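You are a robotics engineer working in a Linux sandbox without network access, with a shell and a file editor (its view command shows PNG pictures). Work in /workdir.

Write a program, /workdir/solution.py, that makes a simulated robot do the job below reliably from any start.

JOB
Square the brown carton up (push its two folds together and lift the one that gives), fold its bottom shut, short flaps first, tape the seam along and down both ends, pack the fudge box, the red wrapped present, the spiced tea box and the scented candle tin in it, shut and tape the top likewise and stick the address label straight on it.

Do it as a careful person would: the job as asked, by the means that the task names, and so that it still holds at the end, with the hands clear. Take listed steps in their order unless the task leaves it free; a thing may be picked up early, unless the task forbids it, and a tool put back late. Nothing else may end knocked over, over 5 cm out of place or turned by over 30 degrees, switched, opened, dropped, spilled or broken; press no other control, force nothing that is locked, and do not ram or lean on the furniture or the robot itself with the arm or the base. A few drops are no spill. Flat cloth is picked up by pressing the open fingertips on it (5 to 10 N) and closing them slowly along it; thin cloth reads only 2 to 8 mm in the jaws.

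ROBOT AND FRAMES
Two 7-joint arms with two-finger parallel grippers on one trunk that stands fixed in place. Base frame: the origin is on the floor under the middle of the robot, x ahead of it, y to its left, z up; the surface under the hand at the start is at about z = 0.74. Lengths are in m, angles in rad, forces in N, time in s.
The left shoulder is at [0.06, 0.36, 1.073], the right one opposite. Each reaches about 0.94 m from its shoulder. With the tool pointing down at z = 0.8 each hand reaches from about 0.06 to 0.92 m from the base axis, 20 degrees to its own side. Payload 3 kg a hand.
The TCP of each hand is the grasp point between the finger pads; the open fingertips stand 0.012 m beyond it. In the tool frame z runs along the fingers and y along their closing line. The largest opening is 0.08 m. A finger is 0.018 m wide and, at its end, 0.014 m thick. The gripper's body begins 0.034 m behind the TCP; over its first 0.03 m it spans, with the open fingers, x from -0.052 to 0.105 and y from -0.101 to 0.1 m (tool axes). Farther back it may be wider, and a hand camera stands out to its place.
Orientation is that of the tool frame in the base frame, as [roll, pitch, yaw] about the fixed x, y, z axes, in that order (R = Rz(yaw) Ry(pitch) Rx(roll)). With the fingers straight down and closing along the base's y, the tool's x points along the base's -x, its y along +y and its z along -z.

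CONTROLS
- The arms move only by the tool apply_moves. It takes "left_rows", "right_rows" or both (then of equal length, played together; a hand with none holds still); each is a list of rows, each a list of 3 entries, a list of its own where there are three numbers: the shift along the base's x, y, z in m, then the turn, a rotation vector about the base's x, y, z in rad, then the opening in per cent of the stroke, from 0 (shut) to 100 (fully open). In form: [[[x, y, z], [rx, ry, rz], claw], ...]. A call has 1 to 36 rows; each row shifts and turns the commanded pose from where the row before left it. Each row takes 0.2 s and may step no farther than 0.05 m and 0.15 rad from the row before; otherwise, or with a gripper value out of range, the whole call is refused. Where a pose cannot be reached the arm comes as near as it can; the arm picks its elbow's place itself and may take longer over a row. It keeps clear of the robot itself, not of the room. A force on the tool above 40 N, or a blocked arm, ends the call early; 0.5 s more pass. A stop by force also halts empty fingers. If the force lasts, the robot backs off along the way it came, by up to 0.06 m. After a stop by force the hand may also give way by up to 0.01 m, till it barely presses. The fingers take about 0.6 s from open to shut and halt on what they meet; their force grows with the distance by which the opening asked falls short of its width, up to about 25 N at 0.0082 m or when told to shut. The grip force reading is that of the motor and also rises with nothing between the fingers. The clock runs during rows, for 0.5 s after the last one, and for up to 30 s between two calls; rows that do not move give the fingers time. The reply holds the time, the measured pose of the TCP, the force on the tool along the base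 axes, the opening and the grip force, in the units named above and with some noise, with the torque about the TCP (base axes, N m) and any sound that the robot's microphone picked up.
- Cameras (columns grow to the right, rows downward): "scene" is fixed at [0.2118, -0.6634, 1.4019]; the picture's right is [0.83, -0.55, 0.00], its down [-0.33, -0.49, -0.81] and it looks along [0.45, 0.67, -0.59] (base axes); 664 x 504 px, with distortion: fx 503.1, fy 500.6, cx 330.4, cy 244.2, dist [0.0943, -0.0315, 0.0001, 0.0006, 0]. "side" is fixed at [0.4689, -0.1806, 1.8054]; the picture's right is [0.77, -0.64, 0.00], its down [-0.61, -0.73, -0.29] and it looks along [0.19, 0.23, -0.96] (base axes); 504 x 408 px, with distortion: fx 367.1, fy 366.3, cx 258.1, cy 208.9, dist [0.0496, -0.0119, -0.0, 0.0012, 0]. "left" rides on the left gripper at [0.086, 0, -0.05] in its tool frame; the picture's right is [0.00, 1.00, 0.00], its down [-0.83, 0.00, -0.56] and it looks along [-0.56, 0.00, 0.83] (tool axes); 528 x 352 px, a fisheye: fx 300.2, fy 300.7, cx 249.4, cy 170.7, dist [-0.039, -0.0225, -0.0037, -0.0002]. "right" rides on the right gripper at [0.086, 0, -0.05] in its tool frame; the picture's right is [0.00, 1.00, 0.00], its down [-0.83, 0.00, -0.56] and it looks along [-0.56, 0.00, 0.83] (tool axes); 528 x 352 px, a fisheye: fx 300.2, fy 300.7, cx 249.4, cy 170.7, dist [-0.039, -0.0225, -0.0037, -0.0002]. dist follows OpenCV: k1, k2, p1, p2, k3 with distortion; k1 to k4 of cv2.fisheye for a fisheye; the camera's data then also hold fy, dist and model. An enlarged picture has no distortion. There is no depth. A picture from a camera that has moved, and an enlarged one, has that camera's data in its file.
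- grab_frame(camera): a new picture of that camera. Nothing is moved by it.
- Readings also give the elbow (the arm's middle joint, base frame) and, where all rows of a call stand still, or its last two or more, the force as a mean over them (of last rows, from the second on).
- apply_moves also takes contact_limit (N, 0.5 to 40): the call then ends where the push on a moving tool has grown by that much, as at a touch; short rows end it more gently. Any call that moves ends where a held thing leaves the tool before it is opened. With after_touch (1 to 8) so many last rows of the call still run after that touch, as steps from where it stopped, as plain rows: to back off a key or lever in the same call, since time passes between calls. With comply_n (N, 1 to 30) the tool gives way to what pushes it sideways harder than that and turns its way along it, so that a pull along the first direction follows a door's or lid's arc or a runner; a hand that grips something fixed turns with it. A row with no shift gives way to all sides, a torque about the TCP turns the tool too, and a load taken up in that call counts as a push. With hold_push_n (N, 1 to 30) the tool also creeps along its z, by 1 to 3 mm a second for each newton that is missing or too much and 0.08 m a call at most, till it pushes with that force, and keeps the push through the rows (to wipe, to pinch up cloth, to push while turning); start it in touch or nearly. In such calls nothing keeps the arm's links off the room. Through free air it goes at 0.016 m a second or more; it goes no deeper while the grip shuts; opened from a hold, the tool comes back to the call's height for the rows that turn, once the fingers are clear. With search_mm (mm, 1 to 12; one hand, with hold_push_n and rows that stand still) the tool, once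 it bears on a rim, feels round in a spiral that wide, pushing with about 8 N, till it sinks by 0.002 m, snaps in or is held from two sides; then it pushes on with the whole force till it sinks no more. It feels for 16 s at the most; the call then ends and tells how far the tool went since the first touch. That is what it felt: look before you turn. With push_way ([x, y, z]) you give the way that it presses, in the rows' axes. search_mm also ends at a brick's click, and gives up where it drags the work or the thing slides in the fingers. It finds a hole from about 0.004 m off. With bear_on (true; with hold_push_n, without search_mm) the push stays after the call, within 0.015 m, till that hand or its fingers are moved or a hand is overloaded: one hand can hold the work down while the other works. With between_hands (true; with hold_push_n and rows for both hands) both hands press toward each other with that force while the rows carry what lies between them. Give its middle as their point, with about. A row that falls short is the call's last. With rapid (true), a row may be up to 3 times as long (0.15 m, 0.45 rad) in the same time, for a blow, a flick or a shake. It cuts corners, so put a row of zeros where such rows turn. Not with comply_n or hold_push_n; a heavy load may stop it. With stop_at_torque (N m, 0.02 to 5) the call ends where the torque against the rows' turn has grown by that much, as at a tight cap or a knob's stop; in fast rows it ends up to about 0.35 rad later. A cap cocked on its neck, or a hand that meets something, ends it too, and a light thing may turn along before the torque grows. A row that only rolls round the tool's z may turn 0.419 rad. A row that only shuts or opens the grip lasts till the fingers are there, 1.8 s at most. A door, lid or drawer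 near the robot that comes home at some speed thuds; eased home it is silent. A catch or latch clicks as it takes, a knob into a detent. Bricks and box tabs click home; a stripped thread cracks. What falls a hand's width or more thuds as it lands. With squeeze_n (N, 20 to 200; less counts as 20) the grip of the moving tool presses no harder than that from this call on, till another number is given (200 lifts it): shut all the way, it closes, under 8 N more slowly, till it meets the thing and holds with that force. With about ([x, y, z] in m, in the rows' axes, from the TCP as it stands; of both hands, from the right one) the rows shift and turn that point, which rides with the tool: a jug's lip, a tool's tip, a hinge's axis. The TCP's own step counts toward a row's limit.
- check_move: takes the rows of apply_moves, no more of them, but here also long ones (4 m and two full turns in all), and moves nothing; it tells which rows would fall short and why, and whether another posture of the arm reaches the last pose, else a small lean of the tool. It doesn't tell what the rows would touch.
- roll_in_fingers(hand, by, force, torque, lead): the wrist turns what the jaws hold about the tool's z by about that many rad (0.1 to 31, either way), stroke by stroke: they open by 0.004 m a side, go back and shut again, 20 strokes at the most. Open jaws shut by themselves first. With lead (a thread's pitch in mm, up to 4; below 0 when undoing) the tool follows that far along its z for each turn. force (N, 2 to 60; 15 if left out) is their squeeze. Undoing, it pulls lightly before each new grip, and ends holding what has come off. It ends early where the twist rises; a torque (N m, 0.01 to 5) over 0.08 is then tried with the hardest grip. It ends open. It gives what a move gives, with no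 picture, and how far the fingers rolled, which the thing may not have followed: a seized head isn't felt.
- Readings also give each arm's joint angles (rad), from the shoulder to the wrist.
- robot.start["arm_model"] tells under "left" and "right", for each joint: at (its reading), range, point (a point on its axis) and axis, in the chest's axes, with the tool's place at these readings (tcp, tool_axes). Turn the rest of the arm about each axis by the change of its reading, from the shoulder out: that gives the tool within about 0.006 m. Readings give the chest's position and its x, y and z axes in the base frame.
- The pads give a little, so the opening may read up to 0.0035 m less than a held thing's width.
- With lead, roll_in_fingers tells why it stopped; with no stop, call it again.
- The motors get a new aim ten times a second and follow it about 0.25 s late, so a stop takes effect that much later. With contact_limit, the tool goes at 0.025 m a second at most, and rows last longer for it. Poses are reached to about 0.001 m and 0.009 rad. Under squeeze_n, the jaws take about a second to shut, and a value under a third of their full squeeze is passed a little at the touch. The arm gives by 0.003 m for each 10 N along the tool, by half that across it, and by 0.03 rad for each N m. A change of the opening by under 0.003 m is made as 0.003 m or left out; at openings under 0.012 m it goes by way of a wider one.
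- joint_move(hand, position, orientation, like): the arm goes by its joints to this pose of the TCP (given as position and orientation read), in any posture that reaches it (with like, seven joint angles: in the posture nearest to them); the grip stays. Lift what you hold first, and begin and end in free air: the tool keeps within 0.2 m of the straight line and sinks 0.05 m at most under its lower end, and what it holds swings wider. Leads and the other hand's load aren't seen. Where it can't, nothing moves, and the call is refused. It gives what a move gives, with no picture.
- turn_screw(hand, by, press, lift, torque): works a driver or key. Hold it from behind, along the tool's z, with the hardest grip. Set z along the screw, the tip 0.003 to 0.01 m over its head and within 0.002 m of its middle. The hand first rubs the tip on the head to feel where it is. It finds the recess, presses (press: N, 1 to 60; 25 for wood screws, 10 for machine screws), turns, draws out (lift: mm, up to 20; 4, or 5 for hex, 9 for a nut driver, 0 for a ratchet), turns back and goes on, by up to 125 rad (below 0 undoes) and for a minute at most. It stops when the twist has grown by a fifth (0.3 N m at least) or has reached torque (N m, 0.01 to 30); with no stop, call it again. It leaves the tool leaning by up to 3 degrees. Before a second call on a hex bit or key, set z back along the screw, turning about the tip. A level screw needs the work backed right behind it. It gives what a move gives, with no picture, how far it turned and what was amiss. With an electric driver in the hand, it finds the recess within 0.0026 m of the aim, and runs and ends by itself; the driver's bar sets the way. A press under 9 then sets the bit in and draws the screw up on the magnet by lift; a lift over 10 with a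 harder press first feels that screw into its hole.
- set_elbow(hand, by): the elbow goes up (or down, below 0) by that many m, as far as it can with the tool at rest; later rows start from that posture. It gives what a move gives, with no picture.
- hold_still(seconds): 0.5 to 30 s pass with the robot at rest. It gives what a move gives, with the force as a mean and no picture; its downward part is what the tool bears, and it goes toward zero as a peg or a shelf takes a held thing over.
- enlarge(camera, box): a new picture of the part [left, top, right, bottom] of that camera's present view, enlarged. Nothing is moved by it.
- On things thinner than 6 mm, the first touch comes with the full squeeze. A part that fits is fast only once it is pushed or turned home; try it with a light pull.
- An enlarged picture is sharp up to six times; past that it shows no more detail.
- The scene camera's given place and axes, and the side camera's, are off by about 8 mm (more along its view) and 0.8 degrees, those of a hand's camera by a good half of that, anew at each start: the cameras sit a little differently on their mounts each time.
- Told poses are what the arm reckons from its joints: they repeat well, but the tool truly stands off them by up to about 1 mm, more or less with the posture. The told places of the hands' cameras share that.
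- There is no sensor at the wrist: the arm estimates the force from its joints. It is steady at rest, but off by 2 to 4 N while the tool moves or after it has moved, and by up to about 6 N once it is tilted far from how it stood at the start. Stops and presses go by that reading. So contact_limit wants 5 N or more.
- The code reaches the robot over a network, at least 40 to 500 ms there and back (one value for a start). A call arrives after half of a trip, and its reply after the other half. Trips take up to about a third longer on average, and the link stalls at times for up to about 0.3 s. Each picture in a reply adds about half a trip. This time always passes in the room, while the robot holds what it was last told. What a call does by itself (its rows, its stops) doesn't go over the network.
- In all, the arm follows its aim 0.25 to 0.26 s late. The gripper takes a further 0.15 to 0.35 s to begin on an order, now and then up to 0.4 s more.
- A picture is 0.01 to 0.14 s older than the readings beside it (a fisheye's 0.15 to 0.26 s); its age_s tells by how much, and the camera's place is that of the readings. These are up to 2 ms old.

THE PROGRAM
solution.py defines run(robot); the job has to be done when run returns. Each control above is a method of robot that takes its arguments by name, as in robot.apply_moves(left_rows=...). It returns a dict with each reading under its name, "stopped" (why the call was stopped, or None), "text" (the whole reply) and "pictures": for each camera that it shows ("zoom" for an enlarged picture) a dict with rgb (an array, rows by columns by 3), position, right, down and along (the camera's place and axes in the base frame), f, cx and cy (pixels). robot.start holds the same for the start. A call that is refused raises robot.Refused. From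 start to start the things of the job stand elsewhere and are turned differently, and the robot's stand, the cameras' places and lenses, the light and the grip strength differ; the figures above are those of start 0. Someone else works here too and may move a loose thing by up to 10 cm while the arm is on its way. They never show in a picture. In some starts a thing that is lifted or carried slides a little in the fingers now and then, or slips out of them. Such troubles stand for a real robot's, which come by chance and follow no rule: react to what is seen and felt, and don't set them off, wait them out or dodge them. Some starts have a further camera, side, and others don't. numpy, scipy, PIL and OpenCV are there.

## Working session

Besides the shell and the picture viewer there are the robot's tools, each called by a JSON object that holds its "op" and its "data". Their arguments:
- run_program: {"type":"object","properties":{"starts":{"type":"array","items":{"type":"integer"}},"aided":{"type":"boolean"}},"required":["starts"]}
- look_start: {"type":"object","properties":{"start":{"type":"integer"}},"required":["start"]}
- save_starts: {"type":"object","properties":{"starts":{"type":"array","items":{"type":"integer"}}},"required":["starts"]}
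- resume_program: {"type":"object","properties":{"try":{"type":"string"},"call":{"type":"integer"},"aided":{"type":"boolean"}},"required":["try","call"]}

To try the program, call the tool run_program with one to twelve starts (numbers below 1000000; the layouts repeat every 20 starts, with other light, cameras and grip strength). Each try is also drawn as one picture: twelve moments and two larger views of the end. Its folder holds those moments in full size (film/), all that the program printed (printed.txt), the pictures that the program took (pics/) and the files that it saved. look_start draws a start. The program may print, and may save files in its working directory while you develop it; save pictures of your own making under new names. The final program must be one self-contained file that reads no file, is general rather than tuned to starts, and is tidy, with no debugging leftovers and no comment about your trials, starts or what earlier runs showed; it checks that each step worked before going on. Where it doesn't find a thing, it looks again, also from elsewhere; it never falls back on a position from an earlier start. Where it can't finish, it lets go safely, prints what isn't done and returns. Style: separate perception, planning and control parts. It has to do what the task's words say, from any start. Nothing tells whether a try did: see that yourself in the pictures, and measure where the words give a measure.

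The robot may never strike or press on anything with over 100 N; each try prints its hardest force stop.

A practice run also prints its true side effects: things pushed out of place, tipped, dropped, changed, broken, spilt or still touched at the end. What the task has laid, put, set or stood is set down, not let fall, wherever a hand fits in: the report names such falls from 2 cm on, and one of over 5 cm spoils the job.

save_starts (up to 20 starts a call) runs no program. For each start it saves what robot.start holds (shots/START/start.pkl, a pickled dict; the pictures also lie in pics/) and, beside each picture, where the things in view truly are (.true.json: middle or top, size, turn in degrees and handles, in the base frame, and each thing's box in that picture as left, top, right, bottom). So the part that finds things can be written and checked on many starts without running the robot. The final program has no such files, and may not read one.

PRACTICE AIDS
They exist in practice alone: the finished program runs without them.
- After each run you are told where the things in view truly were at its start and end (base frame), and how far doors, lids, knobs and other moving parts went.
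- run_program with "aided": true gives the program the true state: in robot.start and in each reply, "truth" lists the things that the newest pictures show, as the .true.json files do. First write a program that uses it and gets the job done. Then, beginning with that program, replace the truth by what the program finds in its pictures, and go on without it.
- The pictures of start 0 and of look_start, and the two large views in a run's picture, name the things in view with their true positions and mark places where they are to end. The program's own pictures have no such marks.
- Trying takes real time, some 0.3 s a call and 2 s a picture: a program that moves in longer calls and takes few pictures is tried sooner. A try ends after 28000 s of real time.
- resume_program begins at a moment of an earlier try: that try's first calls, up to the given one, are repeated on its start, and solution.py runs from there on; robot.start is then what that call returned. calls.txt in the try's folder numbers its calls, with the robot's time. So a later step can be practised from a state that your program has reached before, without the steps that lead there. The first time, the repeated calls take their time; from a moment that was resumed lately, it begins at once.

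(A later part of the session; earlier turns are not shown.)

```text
start 105: the program ran to its end; ended at 701 s after 315 calls; force stops 0; side effects: none; picture: runs/117_start105/film.png
truly, at the start (base frame, m): brown carton middle [0.651, -0.068, 0.742], turned -91.0 degrees; fudge box middle [0.633, 0.206, 0.761], turned 1.0 degrees; brown carton inside top [0.606, -0.067, 0.818], turned -91.0 degrees; red wrapped present middle [0.53, 0.295, 0.763], turned 3.0 degrees; spiced tea box middle [0.63, 0.298, 0.765], turned 6.0 degrees; scented candle tin middle [0.535, 0.201, 0.764], turned -87.0 degrees; address label middle [0.74, 0.208, 0.815], turned -93.0 degrees; plywood mat middle [0.582, 0.249, 0.743], turned -87.0 degrees; brown carton back bottom flap middle [0.56, -0.216, 0.751], turned to 0.0 degrees (shut 90.0, open 0.0); brown carton back wall middle [0.649, -0.218, 0.751], turned to 178.0 degrees (shut 90.0, open 0.0); brown carton right bottom flap middle [0.563, -0.251, 0.744], turned to -0.0 degrees (shut 90.0, open 0.0); brown carton right wall middle [0.648, -0.253, 0.744], turned to 2.0 degrees (shut 90.0, open 0.0); sponge middle [0.28, 0.588, 0.876]; brown carton back top flap middle [0.737, -0.219, 0.751], turned to 0.0 degrees (shut 90.0, open 0.0); brown carton front bottom flap middle [0.562, -0.066, 0.742], turned to 0.0 degrees (shut 90.0, open 0.0); brown carton right top flap middle [0.733, -0.254, 0.744], turned to -0.0 degrees (shut 90.0, open 0.0)
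truly, at the end (base frame, m): brown carton middle [0.603, -0.007, 0.792], turned -11.0 degrees; fudge box middle [0.654, -0.097, 0.762], turned -103.0 degrees; brown carton inside top [0.588, -0.083, 0.748], turned -11.0 degrees; red wrapped present middle [0.525, -0.076, 0.764], turned -102.0 degrees; spiced tea box middle [0.585, -0.107, 0.762], turned -101.0 degrees; scented candle tin middle [0.598, -0.043, 0.762], turned 172.0 degrees; address label middle [0.595, -0.049, 0.845], turned -101.0 degrees; plywood mat middle [0.582, 0.249, 0.743], turned -87.0 degrees; red tape gun middle [0.655, -0.4, 0.769], turned 10.0 degrees; brown carton back top flap middle [0.587, -0.122, 0.843], turned to 90.2 degrees (shut 90.0, open 0.0); brown carton back wall middle [0.579, -0.159, 0.792], turned to 92.5 degrees (shut 90.0, open 0.0); sponge middle [0.28, 0.588, 0.876]; brown carton left top flap middle [0.519, -0.067, 0.839], turned to 90.0 degrees (shut 90.0, open 0.0); brown carton right top flap middle [0.663, -0.099, 0.839], turned to 90.0 degrees (shut 90.0, open 0.0); label feeder middle [0.766, 0.206, 0.777], turned -93.0 degrees; brown carton front top flap middle [0.595, -0.045, 0.843], turned to 90.3 degrees (shut 90.0, open 0.0)
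truly, parts that move: brown carton back bottom flap turns from 90 (shut) to 0 (open) degrees: 0 at the start, -62.5 to 90.3 on the way, 90 at the end; brown carton back wall turns from 90 (shut) to 0 (open) degrees: 178 at the start, 45 to 178 on the way, 92.5 at the end; brown carton right bottom flap turns from 90 (shut) to 0 (open) degrees: -0 at the start, -0 to 122.9 on the way, 89.7 at the end; brown carton right wall turns from 90 (shut) to 0 (open) degrees: 2 at the start, 2 to 135 on the way, 87.5 at the end; brown carton back top flap turns from 90 (shut) to 0 (open) degrees: 0 at the start, -62.9 to 90.3 on the way, 90.2 at the end; brown carton front bottom flap turns from 90 (shut) to 0 (open) degrees: 0 at the start, -79.5 to 90.3 on the way, 90 at the end; brown carton right top flap turns from 90 (shut) to 0 (open) degrees: -0 at the start, -66.3 to 123.8 on the way, 90 at the end; brown carton left bottom flap turns from 90 (shut) to 0 (open) degrees: 0 at the start, 0 to 123.8 on the way, 89.7 at the end
The carton is packed, taped and labelled.

start 106: the program ran to its end; ended at 707 s after 316 calls; force stops 0; side effects: none; picture: runs/117_start106/film.png
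truly, at the start (base frame, m): brown carton middle [0.644, -0.047, 0.742], turned -76.0 degrees; fudge box middle [0.637, 0.201, 0.761], turned -9.0 degrees; brown carton inside top [0.601, -0.058, 0.818], turned -76.0 degrees; red wrapped present middle [0.55, 0.305, 0.763], turned -7.0 degrees; spiced tea box middle [0.649, 0.292, 0.765], turned -4.0 degrees; scented candle tin middle [0.54, 0.212, 0.764], turned -97.0 degrees; address label middle [0.765, 0.223, 0.815], turned -107.0 degrees; brown carton back wall middle [0.679, -0.193, 0.751], turned to 178.0 degrees (shut 90.0, open 0.0); brown carton back bottom flap middle [0.593, -0.214, 0.751], turned to 0.0 degrees (shut 90.0, open 0.0); plywood mat middle [0.594, 0.252, 0.743], turned -97.0 degrees; red tape gun middle [0.648, -0.413, 0.769], turned 7.0 degrees; brown carton back top flap middle [0.766, -0.172, 0.751], turned to 0.0 degrees (shut 90.0, open 0.0); sponge middle [0.28, 0.588, 0.876]; brown carton front bottom flap middle [0.558, -0.068, 0.742], turned to 0.0 degrees (shut 90.0, open 0.0); brown carton left wall middle [0.636, -0.013, 0.748], turned to 2.0 degrees (shut 90.0, open 0.0); brown carton left bottom flap middle [0.553, -0.033, 0.748], turned to 0.0 degrees (shut 90.0, open 0.0)
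truly, at the end (base frame, m): brown carton middle [0.605, -0.006, 0.792], turned -11.0 degrees; fudge box middle [0.661, -0.097, 0.762], turned -100.0 degrees; brown carton inside top [0.591, -0.081, 0.748], turned -11.0 degrees; red wrapped present middle [0.527, -0.071, 0.764], turned -99.0 degrees; spiced tea box middle [0.59, -0.103, 0.762], turned -101.0 degrees; scented candle tin middle [0.603, -0.036, 0.762], turned 162.0 degrees; address label middle [0.601, -0.045, 0.845], turned -101.0 degrees; plywood mat middle [0.594, 0.252, 0.743], turned -97.0 degrees; red tape gun middle [0.65, -0.412, 0.769], turned 6.0 degrees; brown carton back top flap middle [0.59, -0.12, 0.843], turned to 90.2 degrees (shut 90.0, open 0.0); brown carton back wall middle [0.583, -0.158, 0.792], turned to 92.5 degrees (shut 90.0, open 0.0); sponge middle [0.28, 0.588, 0.876]; brown carton left top flap middle [0.522, -0.067, 0.839], turned to 90.0 degrees (shut 90.0, open 0.0); brown carton right top flap middle [0.666, -0.097, 0.839], turned to 90.0 degrees (shut 90.0, open 0.0); label feeder middle [0.789, 0.216, 0.777], turned -107.0 degrees; brown carton front top flap middle [0.598, -0.043, 0.843], turned to 90.3 degrees (shut 90.0, open 0.0)
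truly, parts that move: brown carton back wall turns from 90 (shut) to 0 (open) degrees: 178 at the start, 45.4 to 178 on the way, 92.5 at the end; brown carton back bottom flap turns from 90 (shut) to 0 (open) degrees: 0 at the start, -62.3 to 90.3 on the way, 90 at the end; brown carton back top flap turns from 90 (shut) to 0 (open) degrees: 0 at the start, -62 to 90.3 on the way, 90.2 at the end; brown carton front bottom flap turns from 90 (shut) to 0 (open) degrees: 0 at the start, -79.1 to 90.3 on the way, 90 at the end; brown carton left wall turns from 90 (shut) to 0 (open) degrees: 2 at the start, 2 to 134.6 on the way, 87.5 at the end; brown carton left bottom flap turns from 90 (shut) to 0 (open) degrees: 0 at the start, 0 to 123.3 on the way, 89.7 at the end; brown carton left top flap turns from 90 (shut) to 0 (open) degrees: 0 at the start, -66.9 to 124.5 on the way, 90 at the end; brown carton right bottom flap turns from 90 (shut) to 0 (open) degrees: -0 at the start, -0 to 122.3 on the way, 89.7 at the end
The carton is packed, taped and labelled.

start 107: the program ran to its end; ended at 706 s after 311 calls; force stops 0; side effects: none; picture: runs/117_start107/film.png
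truly, at the start (base frame, m): brown carton middle [0.673, -0.056, 0.742], turned -60.0 degrees; fudge box middle [0.624, 0.205, 0.761], turned 0.0 degrees; brown carton inside top [0.634, -0.079, 0.818], turned -60.0 degrees; red wrapped present middle [0.523, 0.296, 0.763], turned 2.0 degrees; spiced tea box middle [0.623, 0.297, 0.765], turned 5.0 degrees; scented candle tin middle [0.526, 0.202, 0.764], turned -88.0 degrees; address label middle [0.752, 0.214, 0.815], turned -68.0 degrees; plywood mat middle [0.575, 0.249, 0.743], turned -88.0 degrees; brown carton left bottom flap middle [0.581, -0.069, 0.748], turned to 0.0 degrees (shut 90.0, open 0.0); brown carton front bottom flap middle [0.596, -0.101, 0.742], turned to 0.0 degrees (shut 90.0, open 0.0); label feeder middle [0.776, 0.223, 0.777], turned -68.0 degrees; brown carton left wall middle [0.655, -0.026, 0.748], turned to 2.0 degrees (shut 90.0, open 0.0); brown carton back bottom flap middle [0.671, -0.231, 0.751], turned to 0.0 degrees (shut 90.0, open 0.0); brown carton right bottom flap middle [0.692, -0.259, 0.744], turned to -0.0 degrees (shut 90.0, open 0.0); brown carton back wall middle [0.748, -0.186, 0.751], turned to 178.0 degrees (shut 90.0, open 0.0); brown carton left top flap middle [0.728, 0.017, 0.748], turned to 0.0 degrees (shut 90.0, open 0.0)
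truly, at the end (base frame, m): brown carton middle [0.607, -0.012, 0.792], turned -11.0 degrees; fudge box middle [0.662, -0.103, 0.762], turned -102.0 degrees; brown carton inside top [0.592, -0.087, 0.748], turned -11.0 degrees; red wrapped present middle [0.53, -0.078, 0.764], turned -100.0 degrees; spiced tea box middle [0.591, -0.112, 0.762], turned -101.0 degrees; scented candle tin middle [0.605, -0.045, 0.762], turned 171.0 degrees; address label middle [0.601, -0.054, 0.845], turned -101.0 degrees; plywood mat middle [0.575, 0.249, 0.743], turned -88.0 degrees; red tape gun middle [0.651, -0.42, 0.769], turned 10.0 degrees; brown carton back top flap middle [0.592, -0.126, 0.843], turned to 90.2 degrees (shut 90.0, open 0.0); brown carton back wall middle [0.584, -0.164, 0.792], turned to 92.5 degrees (shut 90.0, open 0.0); sponge middle [0.28, 0.588, 0.876]; brown carton left top flap middle [0.523, -0.073, 0.839], turned to 90.0 degrees (shut 90.0, open 0.0); brown carton right top flap middle [0.668, -0.103, 0.839], turned to 90.0 degrees (shut 90.0, open 0.0); label feeder middle [0.776, 0.223, 0.777], turned -69.0 degrees; brown carton front top flap middle [0.6, -0.049, 0.843], turned to 90.3 degrees (shut 90.0, open 0.0)
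truly, parts that move: brown carton left bottom flap turns from 90 (shut) to 0 (open) degrees: 0 at the start, 0 to 121.5 on the way, 89.7 at the end; brown carton front bottom flap turns from 90 (shut) to 0 (open) degrees: 0 at the start, -78.5 to 90.3 on the way, 90 at the end; brown carton left wall turns from 90 (shut) to 0 (open) degrees: 2 at the start, 2 to 134.8 on the way, 87.5 at the end; brown carton back bottom flap turns from 90 (shut) to 0 (open) degrees: 0 at the start, -62 to 90.3 on the way, 90 at the end; brown carton right bottom flap turns from 90 (shut) to 0 (open) degrees: -0 at the start, -0 to 123.1 on the way, 89.7 at the end; brown carton back wall turns from 90 (shut) to 0 (open) degrees: 178 at the start, 45.2 to 178 on the way, 92.5 at the end; brown carton left top flap turns from 90 (shut) to 0 (open) degrees: 0 at the start, -66.8 to 124.4 on the way, 90 at the end; brown carton front top flap turns from 90 (shut) to 0 (open) degrees: 0 at the start, -79.8 to 90.3 on the way, 90.3 at the end
The carton is packed, taped and labelled.

start 108: the program ran to its end; ended at 738 s after 333 calls; force stops 0; side effects: fudge box was let fall 2 cm into its place; picture: runs/117_start108/film.png
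truly, at the start (base frame, m): brown carton middle [0.659, -0.052, 0.742], turned -84.0 degrees; fudge box middle [0.627, 0.199, 0.761], turned -2.0 degrees; brown carton inside top [0.614, -0.057, 0.818], turned -84.0 degrees; red wrapped present middle [0.529, 0.293, 0.763], turned 0.0 degrees; spiced tea box middle [0.629, 0.291, 0.765], turned 3.0 degrees; scented candle tin middle [0.529, 0.199, 0.764], turned -90.0 degrees; address label middle [0.772, 0.226, 0.815], turned -72.0 degrees; plywood mat middle [0.579, 0.245, 0.743], turned -90.0 degrees; label feeder middle [0.796, 0.234, 0.777], turned -72.0 degrees; brown carton back bottom flap middle [0.587, -0.21, 0.751], turned to 0.0 degrees (shut 90.0, open 0.0); brown carton front bottom flap middle [0.57, -0.061, 0.742], turned to 0.0 degrees (shut 90.0, open 0.0); brown carton left bottom flap middle [0.571, -0.026, 0.748], turned to 0.0 degrees (shut 90.0, open 0.0); brown carton right bottom flap middle [0.595, -0.245, 0.744], turned to -0.0 degrees (shut 90.0, open 0.0); brown carton back wall middle [0.675, -0.201, 0.751], turned to 178.0 degrees (shut 90.0, open 0.0); brown carton left wall middle [0.655, -0.017, 0.748], turned to 2.0 degrees (shut 90.0, open 0.0); brown carton right wall middle [0.679, -0.236, 0.744], turned to 2.0 degrees (shut 90.0, open 0.0)
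truly, at the end (base frame, m): brown carton middle [0.598, -0.007, 0.792], turned -10.0 degrees; fudge box middle [0.649, -0.097, 0.762], turned -100.0 degrees; brown carton inside top [0.584, -0.083, 0.748], turned -10.0 degrees; red wrapped present middle [0.521, -0.074, 0.764], turned -100.0 degrees; spiced tea box middle [0.584, -0.104, 0.762], turned -100.0 degrees; scented candle tin middle [0.594, -0.042, 0.762], turned 170.0 degrees; address label middle [0.59, -0.048, 0.845], turned -100.0 degrees; plywood mat middle [0.579, 0.245, 0.743], turned -90.0 degrees; red tape gun middle [0.654, -0.399, 0.769], turned 7.0 degrees; brown carton back top flap middle [0.583, -0.122, 0.843], turned to 90.2 degrees (shut 90.0, open 0.0); brown carton back wall middle [0.576, -0.159, 0.792], turned to 92.5 degrees (shut 90.0, open 0.0); sponge middle [0.28, 0.588, 0.876]; brown carton left top flap middle [0.515, -0.068, 0.839], turned to 90.0 degrees (shut 90.0, open 0.0); brown carton right top flap middle [0.659, -0.098, 0.839], turned to 90.0 degrees (shut 90.0, open 0.0); label feeder middle [0.796, 0.234, 0.777], turned -72.0 degrees; brown carton front top flap middle [0.591, -0.045, 0.843], turned to 90.3 degrees (shut 90.0, open 0.0)
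truly, parts that move: brown carton back bottom flap turns from 90 (shut) to 0 (open) degrees: 0 at the start, -63 to 90.3 on the way, 90 at the end; brown carton front bottom flap turns from 90 (shut) to 0 (open) degrees: 0 at the start, -79.4 to 90.3 on the way, 90 at the end; brown carton left bottom flap turns from 90 (shut) to 0 (open) degrees: 0 at the start, 0 to 124.3 on the way, 89.7 at the end; brown carton right bottom flap turns from 90 (shut) to 0 (open) degrees: -0 at the start, -0 to 123.3 on the way, 89.7 at the end; brown carton back wall turns from 90 (shut) to 0 (open) degrees: 178 at the start, 45 to 178 on the way, 92.5 at the end; brown carton left wall turns from 90 (shut) to 0 (open) degrees: 2 at the start, 2 to 135 on the way, 87.5 at the end; brown carton right wall turns from 90 (shut) to 0 (open) degrees: 2 at the start, 2 to 135 on the way, 87.5 at the end; brown carton left top flap turns from 90 (shut) to 0 (open) degrees: 0 at the start, -67 to 124.8 on the way, 90 at the end
Trouble: stopped in row 3 (left hand): the held thing left the tool; the commanded pose is now the measured one
Fault: the fudge box is not in the carton
The carton is packed, taped and labelled.

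start 109: the program ran to its end; ended at 699 s after 316 calls; force stops 0; side effects: none; picture: runs/117_start109/film.png
truly, at the start (base frame, m): brown carton middle [0.624, -0.055, 0.742], turned -90.0 degrees; fudge box middle [0.627, 0.199, 0.761], turned -2.0 degrees; brown carton inside top [0.579, -0.055, 0.818], turned -90.0 degrees; red wrapped present middle [0.529, 0.293, 0.763], turned 0.0 degrees; spiced tea box middle [0.629, 0.291, 0.765], turned 3.0 degrees; scented candle tin middle [0.529, 0.199, 0.764], turned -90.0 degrees; address label middle [0.753, 0.21, 0.815], turned -90.0 degrees; brown carton back wall middle [0.624, -0.205, 0.751], turned to 178.0 degrees (shut 90.0, open 0.0); brown carton back bottom flap middle [0.535, -0.205, 0.751], turned to 0.0 degrees (shut 90.0, open 0.0); brown carton right bottom flap middle [0.539, -0.24, 0.744], turned to -0.0 degrees (shut 90.0, open 0.0); brown carton back top flap middle [0.713, -0.205, 0.751], turned to 0.0 degrees (shut 90.0, open 0.0); brown carton front bottom flap middle [0.535, -0.055, 0.742], turned to 0.0 degrees (shut 90.0, open 0.0); brown carton left wall middle [0.624, -0.02, 0.748], turned to 2.0 degrees (shut 90.0, open 0.0); brown carton left bottom flap middle [0.539, -0.02, 0.748], turned to 0.0 degrees (shut 90.0, open 0.0); plywood mat middle [0.579, 0.245, 0.743], turned -90.0 degrees; brown carton front top flap middle [0.713, -0.055, 0.742], turned to 0.0 degrees (shut 90.0, open 0.0)
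truly, at the end (base frame, m): brown carton middle [0.603, -0.009, 0.792], turned -11.0 degrees; fudge box middle [0.655, -0.1, 0.762], turned -103.0 degrees; brown carton inside top [0.588, -0.084, 0.748], turned -11.0 degrees; red wrapped present middle [0.527, -0.075, 0.764], turned -99.0 degrees; spiced tea box middle [0.588, -0.106, 0.762], turned -102.0 degrees; scented candle tin middle [0.599, -0.041, 0.762], turned 169.0 degrees; address label middle [0.599, -0.048, 0.845], turned -101.0 degrees; plywood mat middle [0.579, 0.245, 0.743], turned -90.0 degrees; red tape gun middle [0.651, -0.42, 0.769], turned 10.0 degrees; brown carton back top flap middle [0.587, -0.124, 0.843], turned to 90.2 degrees (shut 90.0, open 0.0); brown carton back wall middle [0.58, -0.161, 0.792], turned to 92.5 degrees (shut 90.0, open 0.0); sponge middle [0.28, 0.588, 0.876]; brown carton left top flap middle [0.519, -0.069, 0.839], turned to 90.0 degrees (shut 90.0, open 0.0); brown carton right top flap middle [0.663, -0.101, 0.839], turned to 90.0 degrees (shut 90.0, open 0.0); label feeder middle [0.778, 0.21, 0.777], turned -90.0 degrees; brown carton front top flap middle [0.596, -0.047, 0.843], turned to 90.3 degrees (shut 90.0, open 0.0)
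truly, parts that move: brown carton back wall turns from 90 (shut) to 0 (open) degrees: 178 at the start, 45 to 178 on the way, 92.5 at the end; brown carton back bottom flap turns from 90 (shut) to 0 (open) degrees: 0 at the start, -62.2 to 90.3 on the way, 90 at the end; brown carton right bottom flap turns from 90 (shut) to 0 (open) degrees: -0 at the start, -0 to 122.8 on the way, 89.7 at the end; brown carton back top flap turns from 90 (shut) to 0 (open) degrees: 0 at the start, -63.4 to 90.3 on the way, 90.2 at the end; brown carton front bottom flap turns from 90 (shut) to 0 (open) degrees: 0 at the start, -78.9 to 90.3 on the way, 90 at the end; brown carton left wall turns from 90 (shut) to 0 (open) degrees: 2 at the start, 2 to 135 on the way, 87.5 at the end; brown carton left bottom flap turns from 90 (shut) to 0 (open) degrees: 0 at the start, 0 to 123.3 on the way, 89.7 at the end; brown carton front top flap turns from 90 (shut) to 0 (open) degrees: 0 at the start, -79.4 to 90.3 on the way, 90.3 at the end
The carton is packed, taped and labelled.

start 110: the program ran to its end; ended at 782 s after 311 calls; force stops 0; side effects: fudge box was let fall 2 cm into its place; picture: runs/117_start110/film.png
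truly, at the start (base frame, m): brown carton middle [0.649, -0.072, 0.742], turned -71.0 degrees; fudge box middle [0.621, 0.202, 0.761], turned -4.0 degrees; brown carton inside top [0.607, -0.087, 0.818], turned -71.0 degrees; red wrapped present middle [0.526, 0.299, 0.763], turned -2.0 degrees; spiced tea box middle [0.625, 0.294, 0.765], turned 1.0 degrees; scented candle tin middle [0.523, 0.205, 0.764], turned -92.0 degrees; address label middle [0.767, 0.231, 0.815], turned -88.0 degrees; brown carton back bottom flap middle [0.614, -0.243, 0.751], turned to 0.0 degrees (shut 90.0, open 0.0); brown carton right bottom flap middle [0.629, -0.275, 0.744], turned to -0.0 degrees (shut 90.0, open 0.0); brown carton back wall middle [0.698, -0.214, 0.751], turned to 178.0 degrees (shut 90.0, open 0.0); brown carton front bottom flap middle [0.565, -0.101, 0.742], turned to 0.0 degrees (shut 90.0, open 0.0); brown carton left bottom flap middle [0.557, -0.067, 0.748], turned to 0.0 degrees (shut 90.0, open 0.0); brown carton right wall middle [0.709, -0.247, 0.744], turned to 2.0 degrees (shut 90.0, open 0.0); brown carton left wall middle [0.638, -0.039, 0.748], turned to 2.0 degrees (shut 90.0, open 0.0); brown carton back top flap middle [0.782, -0.185, 0.751], turned to 0.0 degrees (shut 90.0, open 0.0); red tape gun middle [0.65, -0.413, 0.769], turned 6.0 degrees
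truly, at the end (base frame, m): brown carton middle [0.604, -0.012, 0.792], turned -10.0 degrees; fudge box middle [0.659, -0.104, 0.762], turned -99.0 degrees; brown carton inside top [0.591, -0.088, 0.748], turned -10.0 degrees; red wrapped present middle [0.529, -0.081, 0.764], turned -97.0 degrees; spiced tea box middle [0.591, -0.113, 0.762], turned -99.0 degrees; scented candle tin middle [0.601, -0.048, 0.762], turned 169.0 degrees; address label middle [0.599, -0.053, 0.845], turned -99.0 degrees; plywood mat middle [0.574, 0.25, 0.743], turned -92.0 degrees; red tape gun middle [0.652, -0.414, 0.769], turned 5.0 degrees; brown carton back top flap middle [0.591, -0.127, 0.843], turned to 90.2 degrees (shut 90.0, open 0.0); brown carton back wall middle [0.584, -0.164, 0.792], turned to 92.5 degrees (shut 90.0, open 0.0); sponge middle [0.28, 0.588, 0.876]; brown carton left top flap middle [0.522, -0.074, 0.839], turned to 90.0 degrees (shut 90.0, open 0.0); brown carton right top flap middle [0.666, -0.102, 0.839], turned to 90.0 degrees (shut 90.0, open 0.0); label feeder middle [0.792, 0.232, 0.777], turned -88.0 degrees; brown carton front top flap middle [0.597, -0.05, 0.843], turned to 90.3 degrees (shut 90.0, open 0.0)
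truly, parts that move: brown carton back bottom flap turns from 90 (shut) to 0 (open) degrees: 0 at the start, -62.7 to 90.3 on the way, 90 at the end; brown carton right bottom flap turns from 90 (shut) to 0 (open) degrees: -0 at the start, -0 to 121.2 on the way, 89.7 at the end; brown carton back wall turns from 90 (shut) to 0 (open) degrees: 178 at the start, 45 to 178 on the way, 92.5 at the end; brown carton front bottom flap turns from 90 (shut) to 0 (open) degrees: 0 at the start, -78.8 to 90.3 on the way, 90 at the end; brown carton left bottom flap turns from 90 (shut) to 0 (open) degrees: 0 at the start, 0 to 125.5 on the way, 89.7 at the end; brown carton right wall turns from 90 (shut) to 0 (open) degrees: 2 at the start, 2 to 135 on the way, 87.5 at the end; brown carton left wall turns from 90 (shut) to 0 (open) degrees: 2 at the start, 2 to 135 on the way, 87.5 at the end; brown carton back top flap turns from 90 (shut) to 0 (open) degrees: 0 at the start, -62.9 to 90.3 on the way, 90.2 at the end
The carton is packed, taped and labelled.

start 111: the program ran to its end; ended at 875 s after 403 calls; force stops 1, the hardest at 40 N; side effects: none; picture: runs/117_start111/film.png
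truly, at the start (base frame, m): brown carton middle [0.631, -0.077, 0.742], turned -97.0 degrees; fudge box middle [0.629, 0.206, 0.761], turned -5.0 degrees; brown carton inside top [0.587, -0.072, 0.818], turned -97.0 degrees; red wrapped present middle [0.537, 0.306, 0.763], turned -3.0 degrees; spiced tea box middle [0.637, 0.298, 0.765], turned 0.0 degrees; scented candle tin middle [0.531, 0.212, 0.764], turned -93.0 degrees; address label middle [0.758, 0.224, 0.815], turned -108.0 degrees; brown carton back bottom flap middle [0.525, -0.215, 0.751], turned to 0.0 degrees (shut 90.0, open 0.0); brown carton back wall middle [0.613, -0.226, 0.751], turned to 178.0 degrees (shut 90.0, open 0.0); brown carton right bottom flap middle [0.524, -0.251, 0.744], turned to -0.0 degrees (shut 90.0, open 0.0); brown carton right wall middle [0.609, -0.261, 0.744], turned to 2.0 degrees (shut 90.0, open 0.0); brown carton front bottom flap middle [0.543, -0.066, 0.742], turned to 0.0 degrees (shut 90.0, open 0.0); brown carton left bottom flap middle [0.551, -0.032, 0.748], turned to 0.0 degrees (shut 90.0, open 0.0); plywood mat middle [0.584, 0.255, 0.743], turned -93.0 degrees; brown carton left wall middle [0.636, -0.042, 0.748], turned to 2.0 degrees (shut 90.0, open 0.0); brown carton back top flap middle [0.701, -0.237, 0.751], turned to 0.0 degrees (shut 90.0, open 0.0)
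truly, at the end (base frame, m): brown carton middle [0.601, 0.002, 0.792], turned -8.0 degrees; fudge box middle [0.658, -0.089, 0.762], turned -101.0 degrees; brown carton inside top [0.591, -0.074, 0.748], turned -8.0 degrees; red wrapped present middle [0.528, -0.066, 0.764], turned -100.0 degrees; spiced tea box middle [0.591, -0.095, 0.762], turned -98.0 degrees; scented candle tin middle [0.599, -0.031, 0.762], turned 166.0 degrees; address label middle [0.597, -0.039, 0.845], turned -98.0 degrees; plywood mat middle [0.584, 0.255, 0.743], turned -93.0 degrees; red tape gun middle [0.654, -0.415, 0.769], turned 8.0 degrees; brown carton back top flap middle [0.591, -0.113, 0.843], turned to 90.2 degrees (shut 90.0, open 0.0); brown carton back wall middle [0.586, -0.151, 0.792], turned to 92.5 degrees (shut 90.0, open 0.0); sponge middle [0.28, 0.588, 0.876]; brown carton left top flap middle [0.521, -0.063, 0.839], turned to 90.0 degrees (shut 90.0, open 0.0); brown carton right top flap middle [0.666, -0.087, 0.839], turned to 90.0 degrees (shut 90.0, open 0.0); label feeder middle [0.782, 0.216, 0.777], turned -108.0 degrees; brown carton front top flap middle [0.596, -0.036, 0.843], turned to 90.3 degrees (shut 90.0, open 0.0)
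truly, parts that move: brown carton back bottom flap turns from 90 (shut) to 0 (open) degrees: 0 at the start, -62.4 to 90.3 on the way, 90 at the end; brown carton back wall turns from 90 (shut) to 0 (open) degrees: 178 at the start, 45.3 to 178 on the way, 92.5 at the end; brown carton right bottom flap turns from 90 (shut) to 0 (open) degrees: -0 at the start, -0 to 122.6 on the way, 89.7 at the end; brown carton right wall turns from 90 (shut) to 0 (open) degrees: 2 at the start, 2 to 134.7 on the way, 87.5 at the end; brown carton front bottom flap turns from 90 (shut) to 0 (open) degrees: 0 at the start, -79.2 to 90.3 on the way, 90 at the end; brown carton left bottom flap turns from 90 (shut) to 0 (open) degrees: 0 at the start, 0 to 123.1 on the way, 89.7 at the end; brown carton left wall turns from 90 (shut) to 0 (open) degrees: 2 at the start, 2 to 134.7 on the way, 87.5 at the end; brown carton back top flap turns from 90 (shut) to 0 (open) degrees: 0 at the start, -62.7 to 90.3 on the way, 90.2 at the end
Trouble: stopped in row 1 (left hand): the force on the tool passed its limit at 40 N (the readings are from after the stop); the commanded pose is now the measured one
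Fault: the spiced tea box is not in the carton
Trouble: the tape gun has slid in the jaws
Fault: the flaps did not stay shut
The carton is packed, taped and labelled.

start 112: the program ran to its end; ended at 775 s after 315 calls; force stops 0; side effects: fudge box was let fall 2 cm into its place; picture: runs/117_start112/film.png
truly, at the start (base frame, m): brown carton middle [0.66, -0.053, 0.742], turned -82.0 degrees; fudge box middle [0.635, 0.21, 0.761], turned 5.0 degrees; brown carton inside top [0.616, -0.059, 0.818], turned -82.0 degrees; red wrapped present middle [0.527, 0.292, 0.763], turned 7.0 degrees; spiced tea box middle [0.626, 0.301, 0.765], turned 10.0 degrees; scented candle tin middle [0.537, 0.198, 0.764], turned -83.0 degrees; address label middle [0.774, 0.197, 0.815], turned -74.0 degrees; brown carton front bottom flap middle [0.572, -0.064, 0.742], turned to 0.0 degrees (shut 90.0, open 0.0); brown carton left bottom flap middle [0.571, -0.029, 0.748], turned to 0.0 degrees (shut 90.0, open 0.0); brown carton back bottom flap middle [0.592, -0.213, 0.751], turned to 0.0 degrees (shut 90.0, open 0.0); brown carton left wall middle [0.656, -0.018, 0.748], turned to 2.0 degrees (shut 90.0, open 0.0); brown carton right bottom flap middle [0.601, -0.247, 0.744], turned to -0.0 degrees (shut 90.0, open 0.0); brown carton back wall middle [0.68, -0.201, 0.751], turned to 178.0 degrees (shut 90.0, open 0.0); plywood mat middle [0.582, 0.25, 0.743], turned -83.0 degrees; brown carton right wall middle [0.685, -0.236, 0.744], turned to 2.0 degrees (shut 90.0, open 0.0); brown carton left top flap middle [0.74, -0.007, 0.748], turned to 0.0 degrees (shut 90.0, open 0.0)
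truly, at the end (base frame, m): brown carton middle [0.599, -0.008, 0.792], turned -10.0 degrees; brown carton inside top [0.585, -0.083, 0.748], turned -10.0 degrees; red wrapped present middle [0.521, -0.075, 0.764], turned -99.0 degrees; spiced tea box middle [0.583, -0.106, 0.762], turned -100.0 degrees; scented candle tin middle [0.596, -0.043, 0.762], turned 177.0 degrees; address label middle [0.592, -0.051, 0.845], turned -100.0 degrees; plywood mat middle [0.582, 0.25, 0.743], turned -83.0 degrees; red tape gun middle [0.655, -0.402, 0.769], turned 13.0 degrees; brown carton back top flap middle [0.585, -0.123, 0.843], turned to 90.2 degrees (shut 90.0, open 0.0); brown carton back wall middle [0.578, -0.16, 0.792], turned to 92.5 degrees (shut 90.0, open 0.0); sponge middle [0.28, 0.588, 0.876]; brown carton left top flap middle [0.516, -0.069, 0.839], turned to 90.0 degrees (shut 90.0, open 0.0); brown carton right top flap middle [0.661, -0.099, 0.839], turned to 90.0 degrees (shut 90.0, open 0.0); brown carton front top flap middle [0.592, -0.046, 0.843], turned to 90.3 degrees (shut 90.0, open 0.0); brown carton left wall middle [0.478, -0.064, 0.792], turned to 87.5 degrees (shut 90.0, open 0.0); label feeder middle [0.799, 0.204, 0.777], turned -74.0 degrees
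truly, parts that move: brown carton front bottom flap turns from 90 (shut) to 0 (open) degrees: 0 at the start, -79.1 to 90.3 on the way, 90 at the end; brown carton left bottom flap turns from 90 (shut) to 0 (open) degrees: 0 at the start, 0 to 124.7 on the way, 89.7 at the end; brown carton back bottom flap turns from 90 (shut) to 0 (open) degrees: 0 at the start, -62.2 to 90.3 on the way, 90 at the end; brown carton left wall turns from 90 (shut) to 0 (open) degrees: 2 at the start, 2 to 135 on the way, 87.5 at the end; brown carton right bottom flap turns from 90 (shut) to 0 (open) degrees: -0 at the start, -0 to 121.9 on the way, 89.7 at the end; brown carton back wall turns from 90 (shut) to 0 (open) degrees: 178 at the start, 45 to 178 on the way, 92.5 at the end; brown carton right wall turns from 90 (shut) to 0 (open) degrees: 2 at the start, 2 to 135 on the way, 87.5 at the end; brown carton left top flap turns from 90 (shut) to 0 (open) degrees: 0 at the start, -66 to 123.5 on the way, 90 at the end
The carton is packed, taped and labelled.

start 113: the program ran to its end; ended at 696 s after 312 calls; force stops 0; side effects: none; picture: runs/117_start113/film.png
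truly, at the start (base frame, m): brown carton middle [0.658, -0.059, 0.742], turned -64.0 degrees; fudge box middle [0.627, 0.199, 0.761], turned -2.0 degrees; brown carton inside top [0.618, -0.079, 0.818], turned -64.0 degrees; red wrapped present middle [0.529, 0.293, 0.763], turned 0.0 degrees; spiced tea box middle [0.629, 0.291, 0.765], turned 3.0 degrees; scented candle tin middle [0.529, 0.199, 0.764], turned -90.0 degrees; address label middle [0.742, 0.214, 0.815], turned -82.0 degrees; brown carton back bottom flap middle [0.644, -0.233, 0.751], turned to 0.0 degrees (shut 90.0, open 0.0); brown carton back wall middle [0.724, -0.194, 0.751], turned to 178.0 degrees (shut 90.0, open 0.0); red tape gun middle [0.642, -0.414, 0.769], turned 8.0 degrees; plywood mat middle [0.579, 0.245, 0.743], turned -90.0 degrees; brown carton front bottom flap middle [0.578, -0.098, 0.742], turned to 0.0 degrees (shut 90.0, open 0.0); brown carton left bottom flap middle [0.566, -0.065, 0.748], turned to 0.0 degrees (shut 90.0, open 0.0); brown carton back top flap middle [0.804, -0.155, 0.751], turned to 0.0 degrees (shut 90.0, open 0.0); brown carton left wall middle [0.642, -0.028, 0.748], turned to 2.0 degrees (shut 90.0, open 0.0); label feeder middle [0.768, 0.217, 0.777], turned -82.0 degrees
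truly, at the end (base frame, m): brown carton middle [0.601, -0.009, 0.792], turned -10.0 degrees; fudge box middle [0.653, -0.101, 0.762], turned -100.0 degrees; brown carton inside top [0.588, -0.085, 0.748], turned -10.0 degrees; red wrapped present middle [0.522, -0.078, 0.764], turned -100.0 degrees; spiced tea box middle [0.587, -0.11, 0.762], turned -100.0 degrees; scented candle tin middle [0.599, -0.045, 0.762], turned 171.0 degrees; address label middle [0.593, -0.05, 0.845], turned -100.0 degrees; red tape gun middle [0.643, -0.411, 0.769], turned 8.0 degrees; plywood mat middle [0.579, 0.245, 0.743], turned -90.0 degrees; brown carton back top flap middle [0.588, -0.124, 0.843], turned to 90.2 degrees (shut 90.0, open 0.0); brown carton back wall middle [0.581, -0.161, 0.792], turned to 92.5 degrees (shut 90.0, open 0.0); sponge middle [0.28, 0.588, 0.876]; brown carton left top flap middle [0.518, -0.071, 0.839], turned to 90.0 degrees (shut 90.0, open 0.0); brown carton right top flap middle [0.663, -0.099, 0.839], turned to 90.0 degrees (shut 90.0, open 0.0); label feeder middle [0.768, 0.217, 0.777], turned -82.0 degrees; brown carton front top flap middle [0.594, -0.047, 0.843], turned to 90.3 degrees (shut 90.0, open 0.0)
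truly, parts that move: brown carton back bottom flap turns from 90 (shut) to 0 (open) degrees: 0 at the start, -62.9 to 90.3 on the way, 90 at the end; brown carton back wall turns from 90 (shut) to 0 (open) degrees: 178 at the start, 45.1 to 178 on the way, 92.5 at the end; brown carton front bottom flap turns from 90 (shut) to 0 (open) degrees: 0 at the start, -78.5 to 90.3 on the way, 90 at the end; brown carton left bottom flap turns from 90 (shut) to 0 (open) degrees: 0 at the start, 0 to 125.1 on the way, 89.7 at the end; brown carton back top flap turns from 90 (shut) to 0 (open) degrees: 0 at the start, -63.5 to 90.3 on the way, 90.2 at the end; brown carton left wall turns from 90 (shut) to 0 (open) degrees: 2 at the start, 2 to 134.9 on the way, 87.5 at the end; brown carton left top flap turns from 90 (shut) to 0 (open) degrees: 0 at the start, -66.1 to 124.1 on the way, 90 at the end; brown carton right bottom flap turns from 90 (shut) to 0 (open) degrees: -0 at the start, -0 to 121.7 on the way, 89.7 at the end
The carton is packed, taped and labelled.
```

```bash
cd /workdir && cmp solution.py old/final_117.py && echo same && wc solution.py && cat /tmp/c.py && ls -d */ | head -30 && ls tries 2>/dev/null | tail -15
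```

```text
same
 1791 10134 86256 solution.py
import sys,cv2,glob,json,numpy as np
# crop the near-end looks of runs
ims=[]
for d in sys.argv[1:]:
    for f in sorted(glob.glob('/workdir/runs/%s/pics/*left.json'%d)):
        j=json.load(open(f)); a=np.array(j['along'])
        if abs(a[2]+0.574)<0.45 and abs(np.degrees(np.arctan2(a[1],a[0]))+50)<2.5:
            im=cv2.imread(f[:-4]+'png')[60:200,170:370]; im=cv2.resize(im,None,fx=1.5,fy=1.5,interpolation=cv2.INTER_CUBIC)
            cv2.putText(im,d[-2:]+' '+f[-13:-10],(3,13),0,0.45,(0,255,255),1); ims.append(im)
ims+=[ims[0]*0]*(-len(ims)%5)
cv2.imwrite('/tmp/m.png',np.vstack([np.hstack(ims[i:i+5]) for i in range(0,len(ims),5)]))
__pycache__/
dev/
old/
pics/
runs/
shots/
src/
src_v1/
src_v2/
src_v3/
src_v4/
src_v5/
src_v6/
start0/
tools/
view/
```

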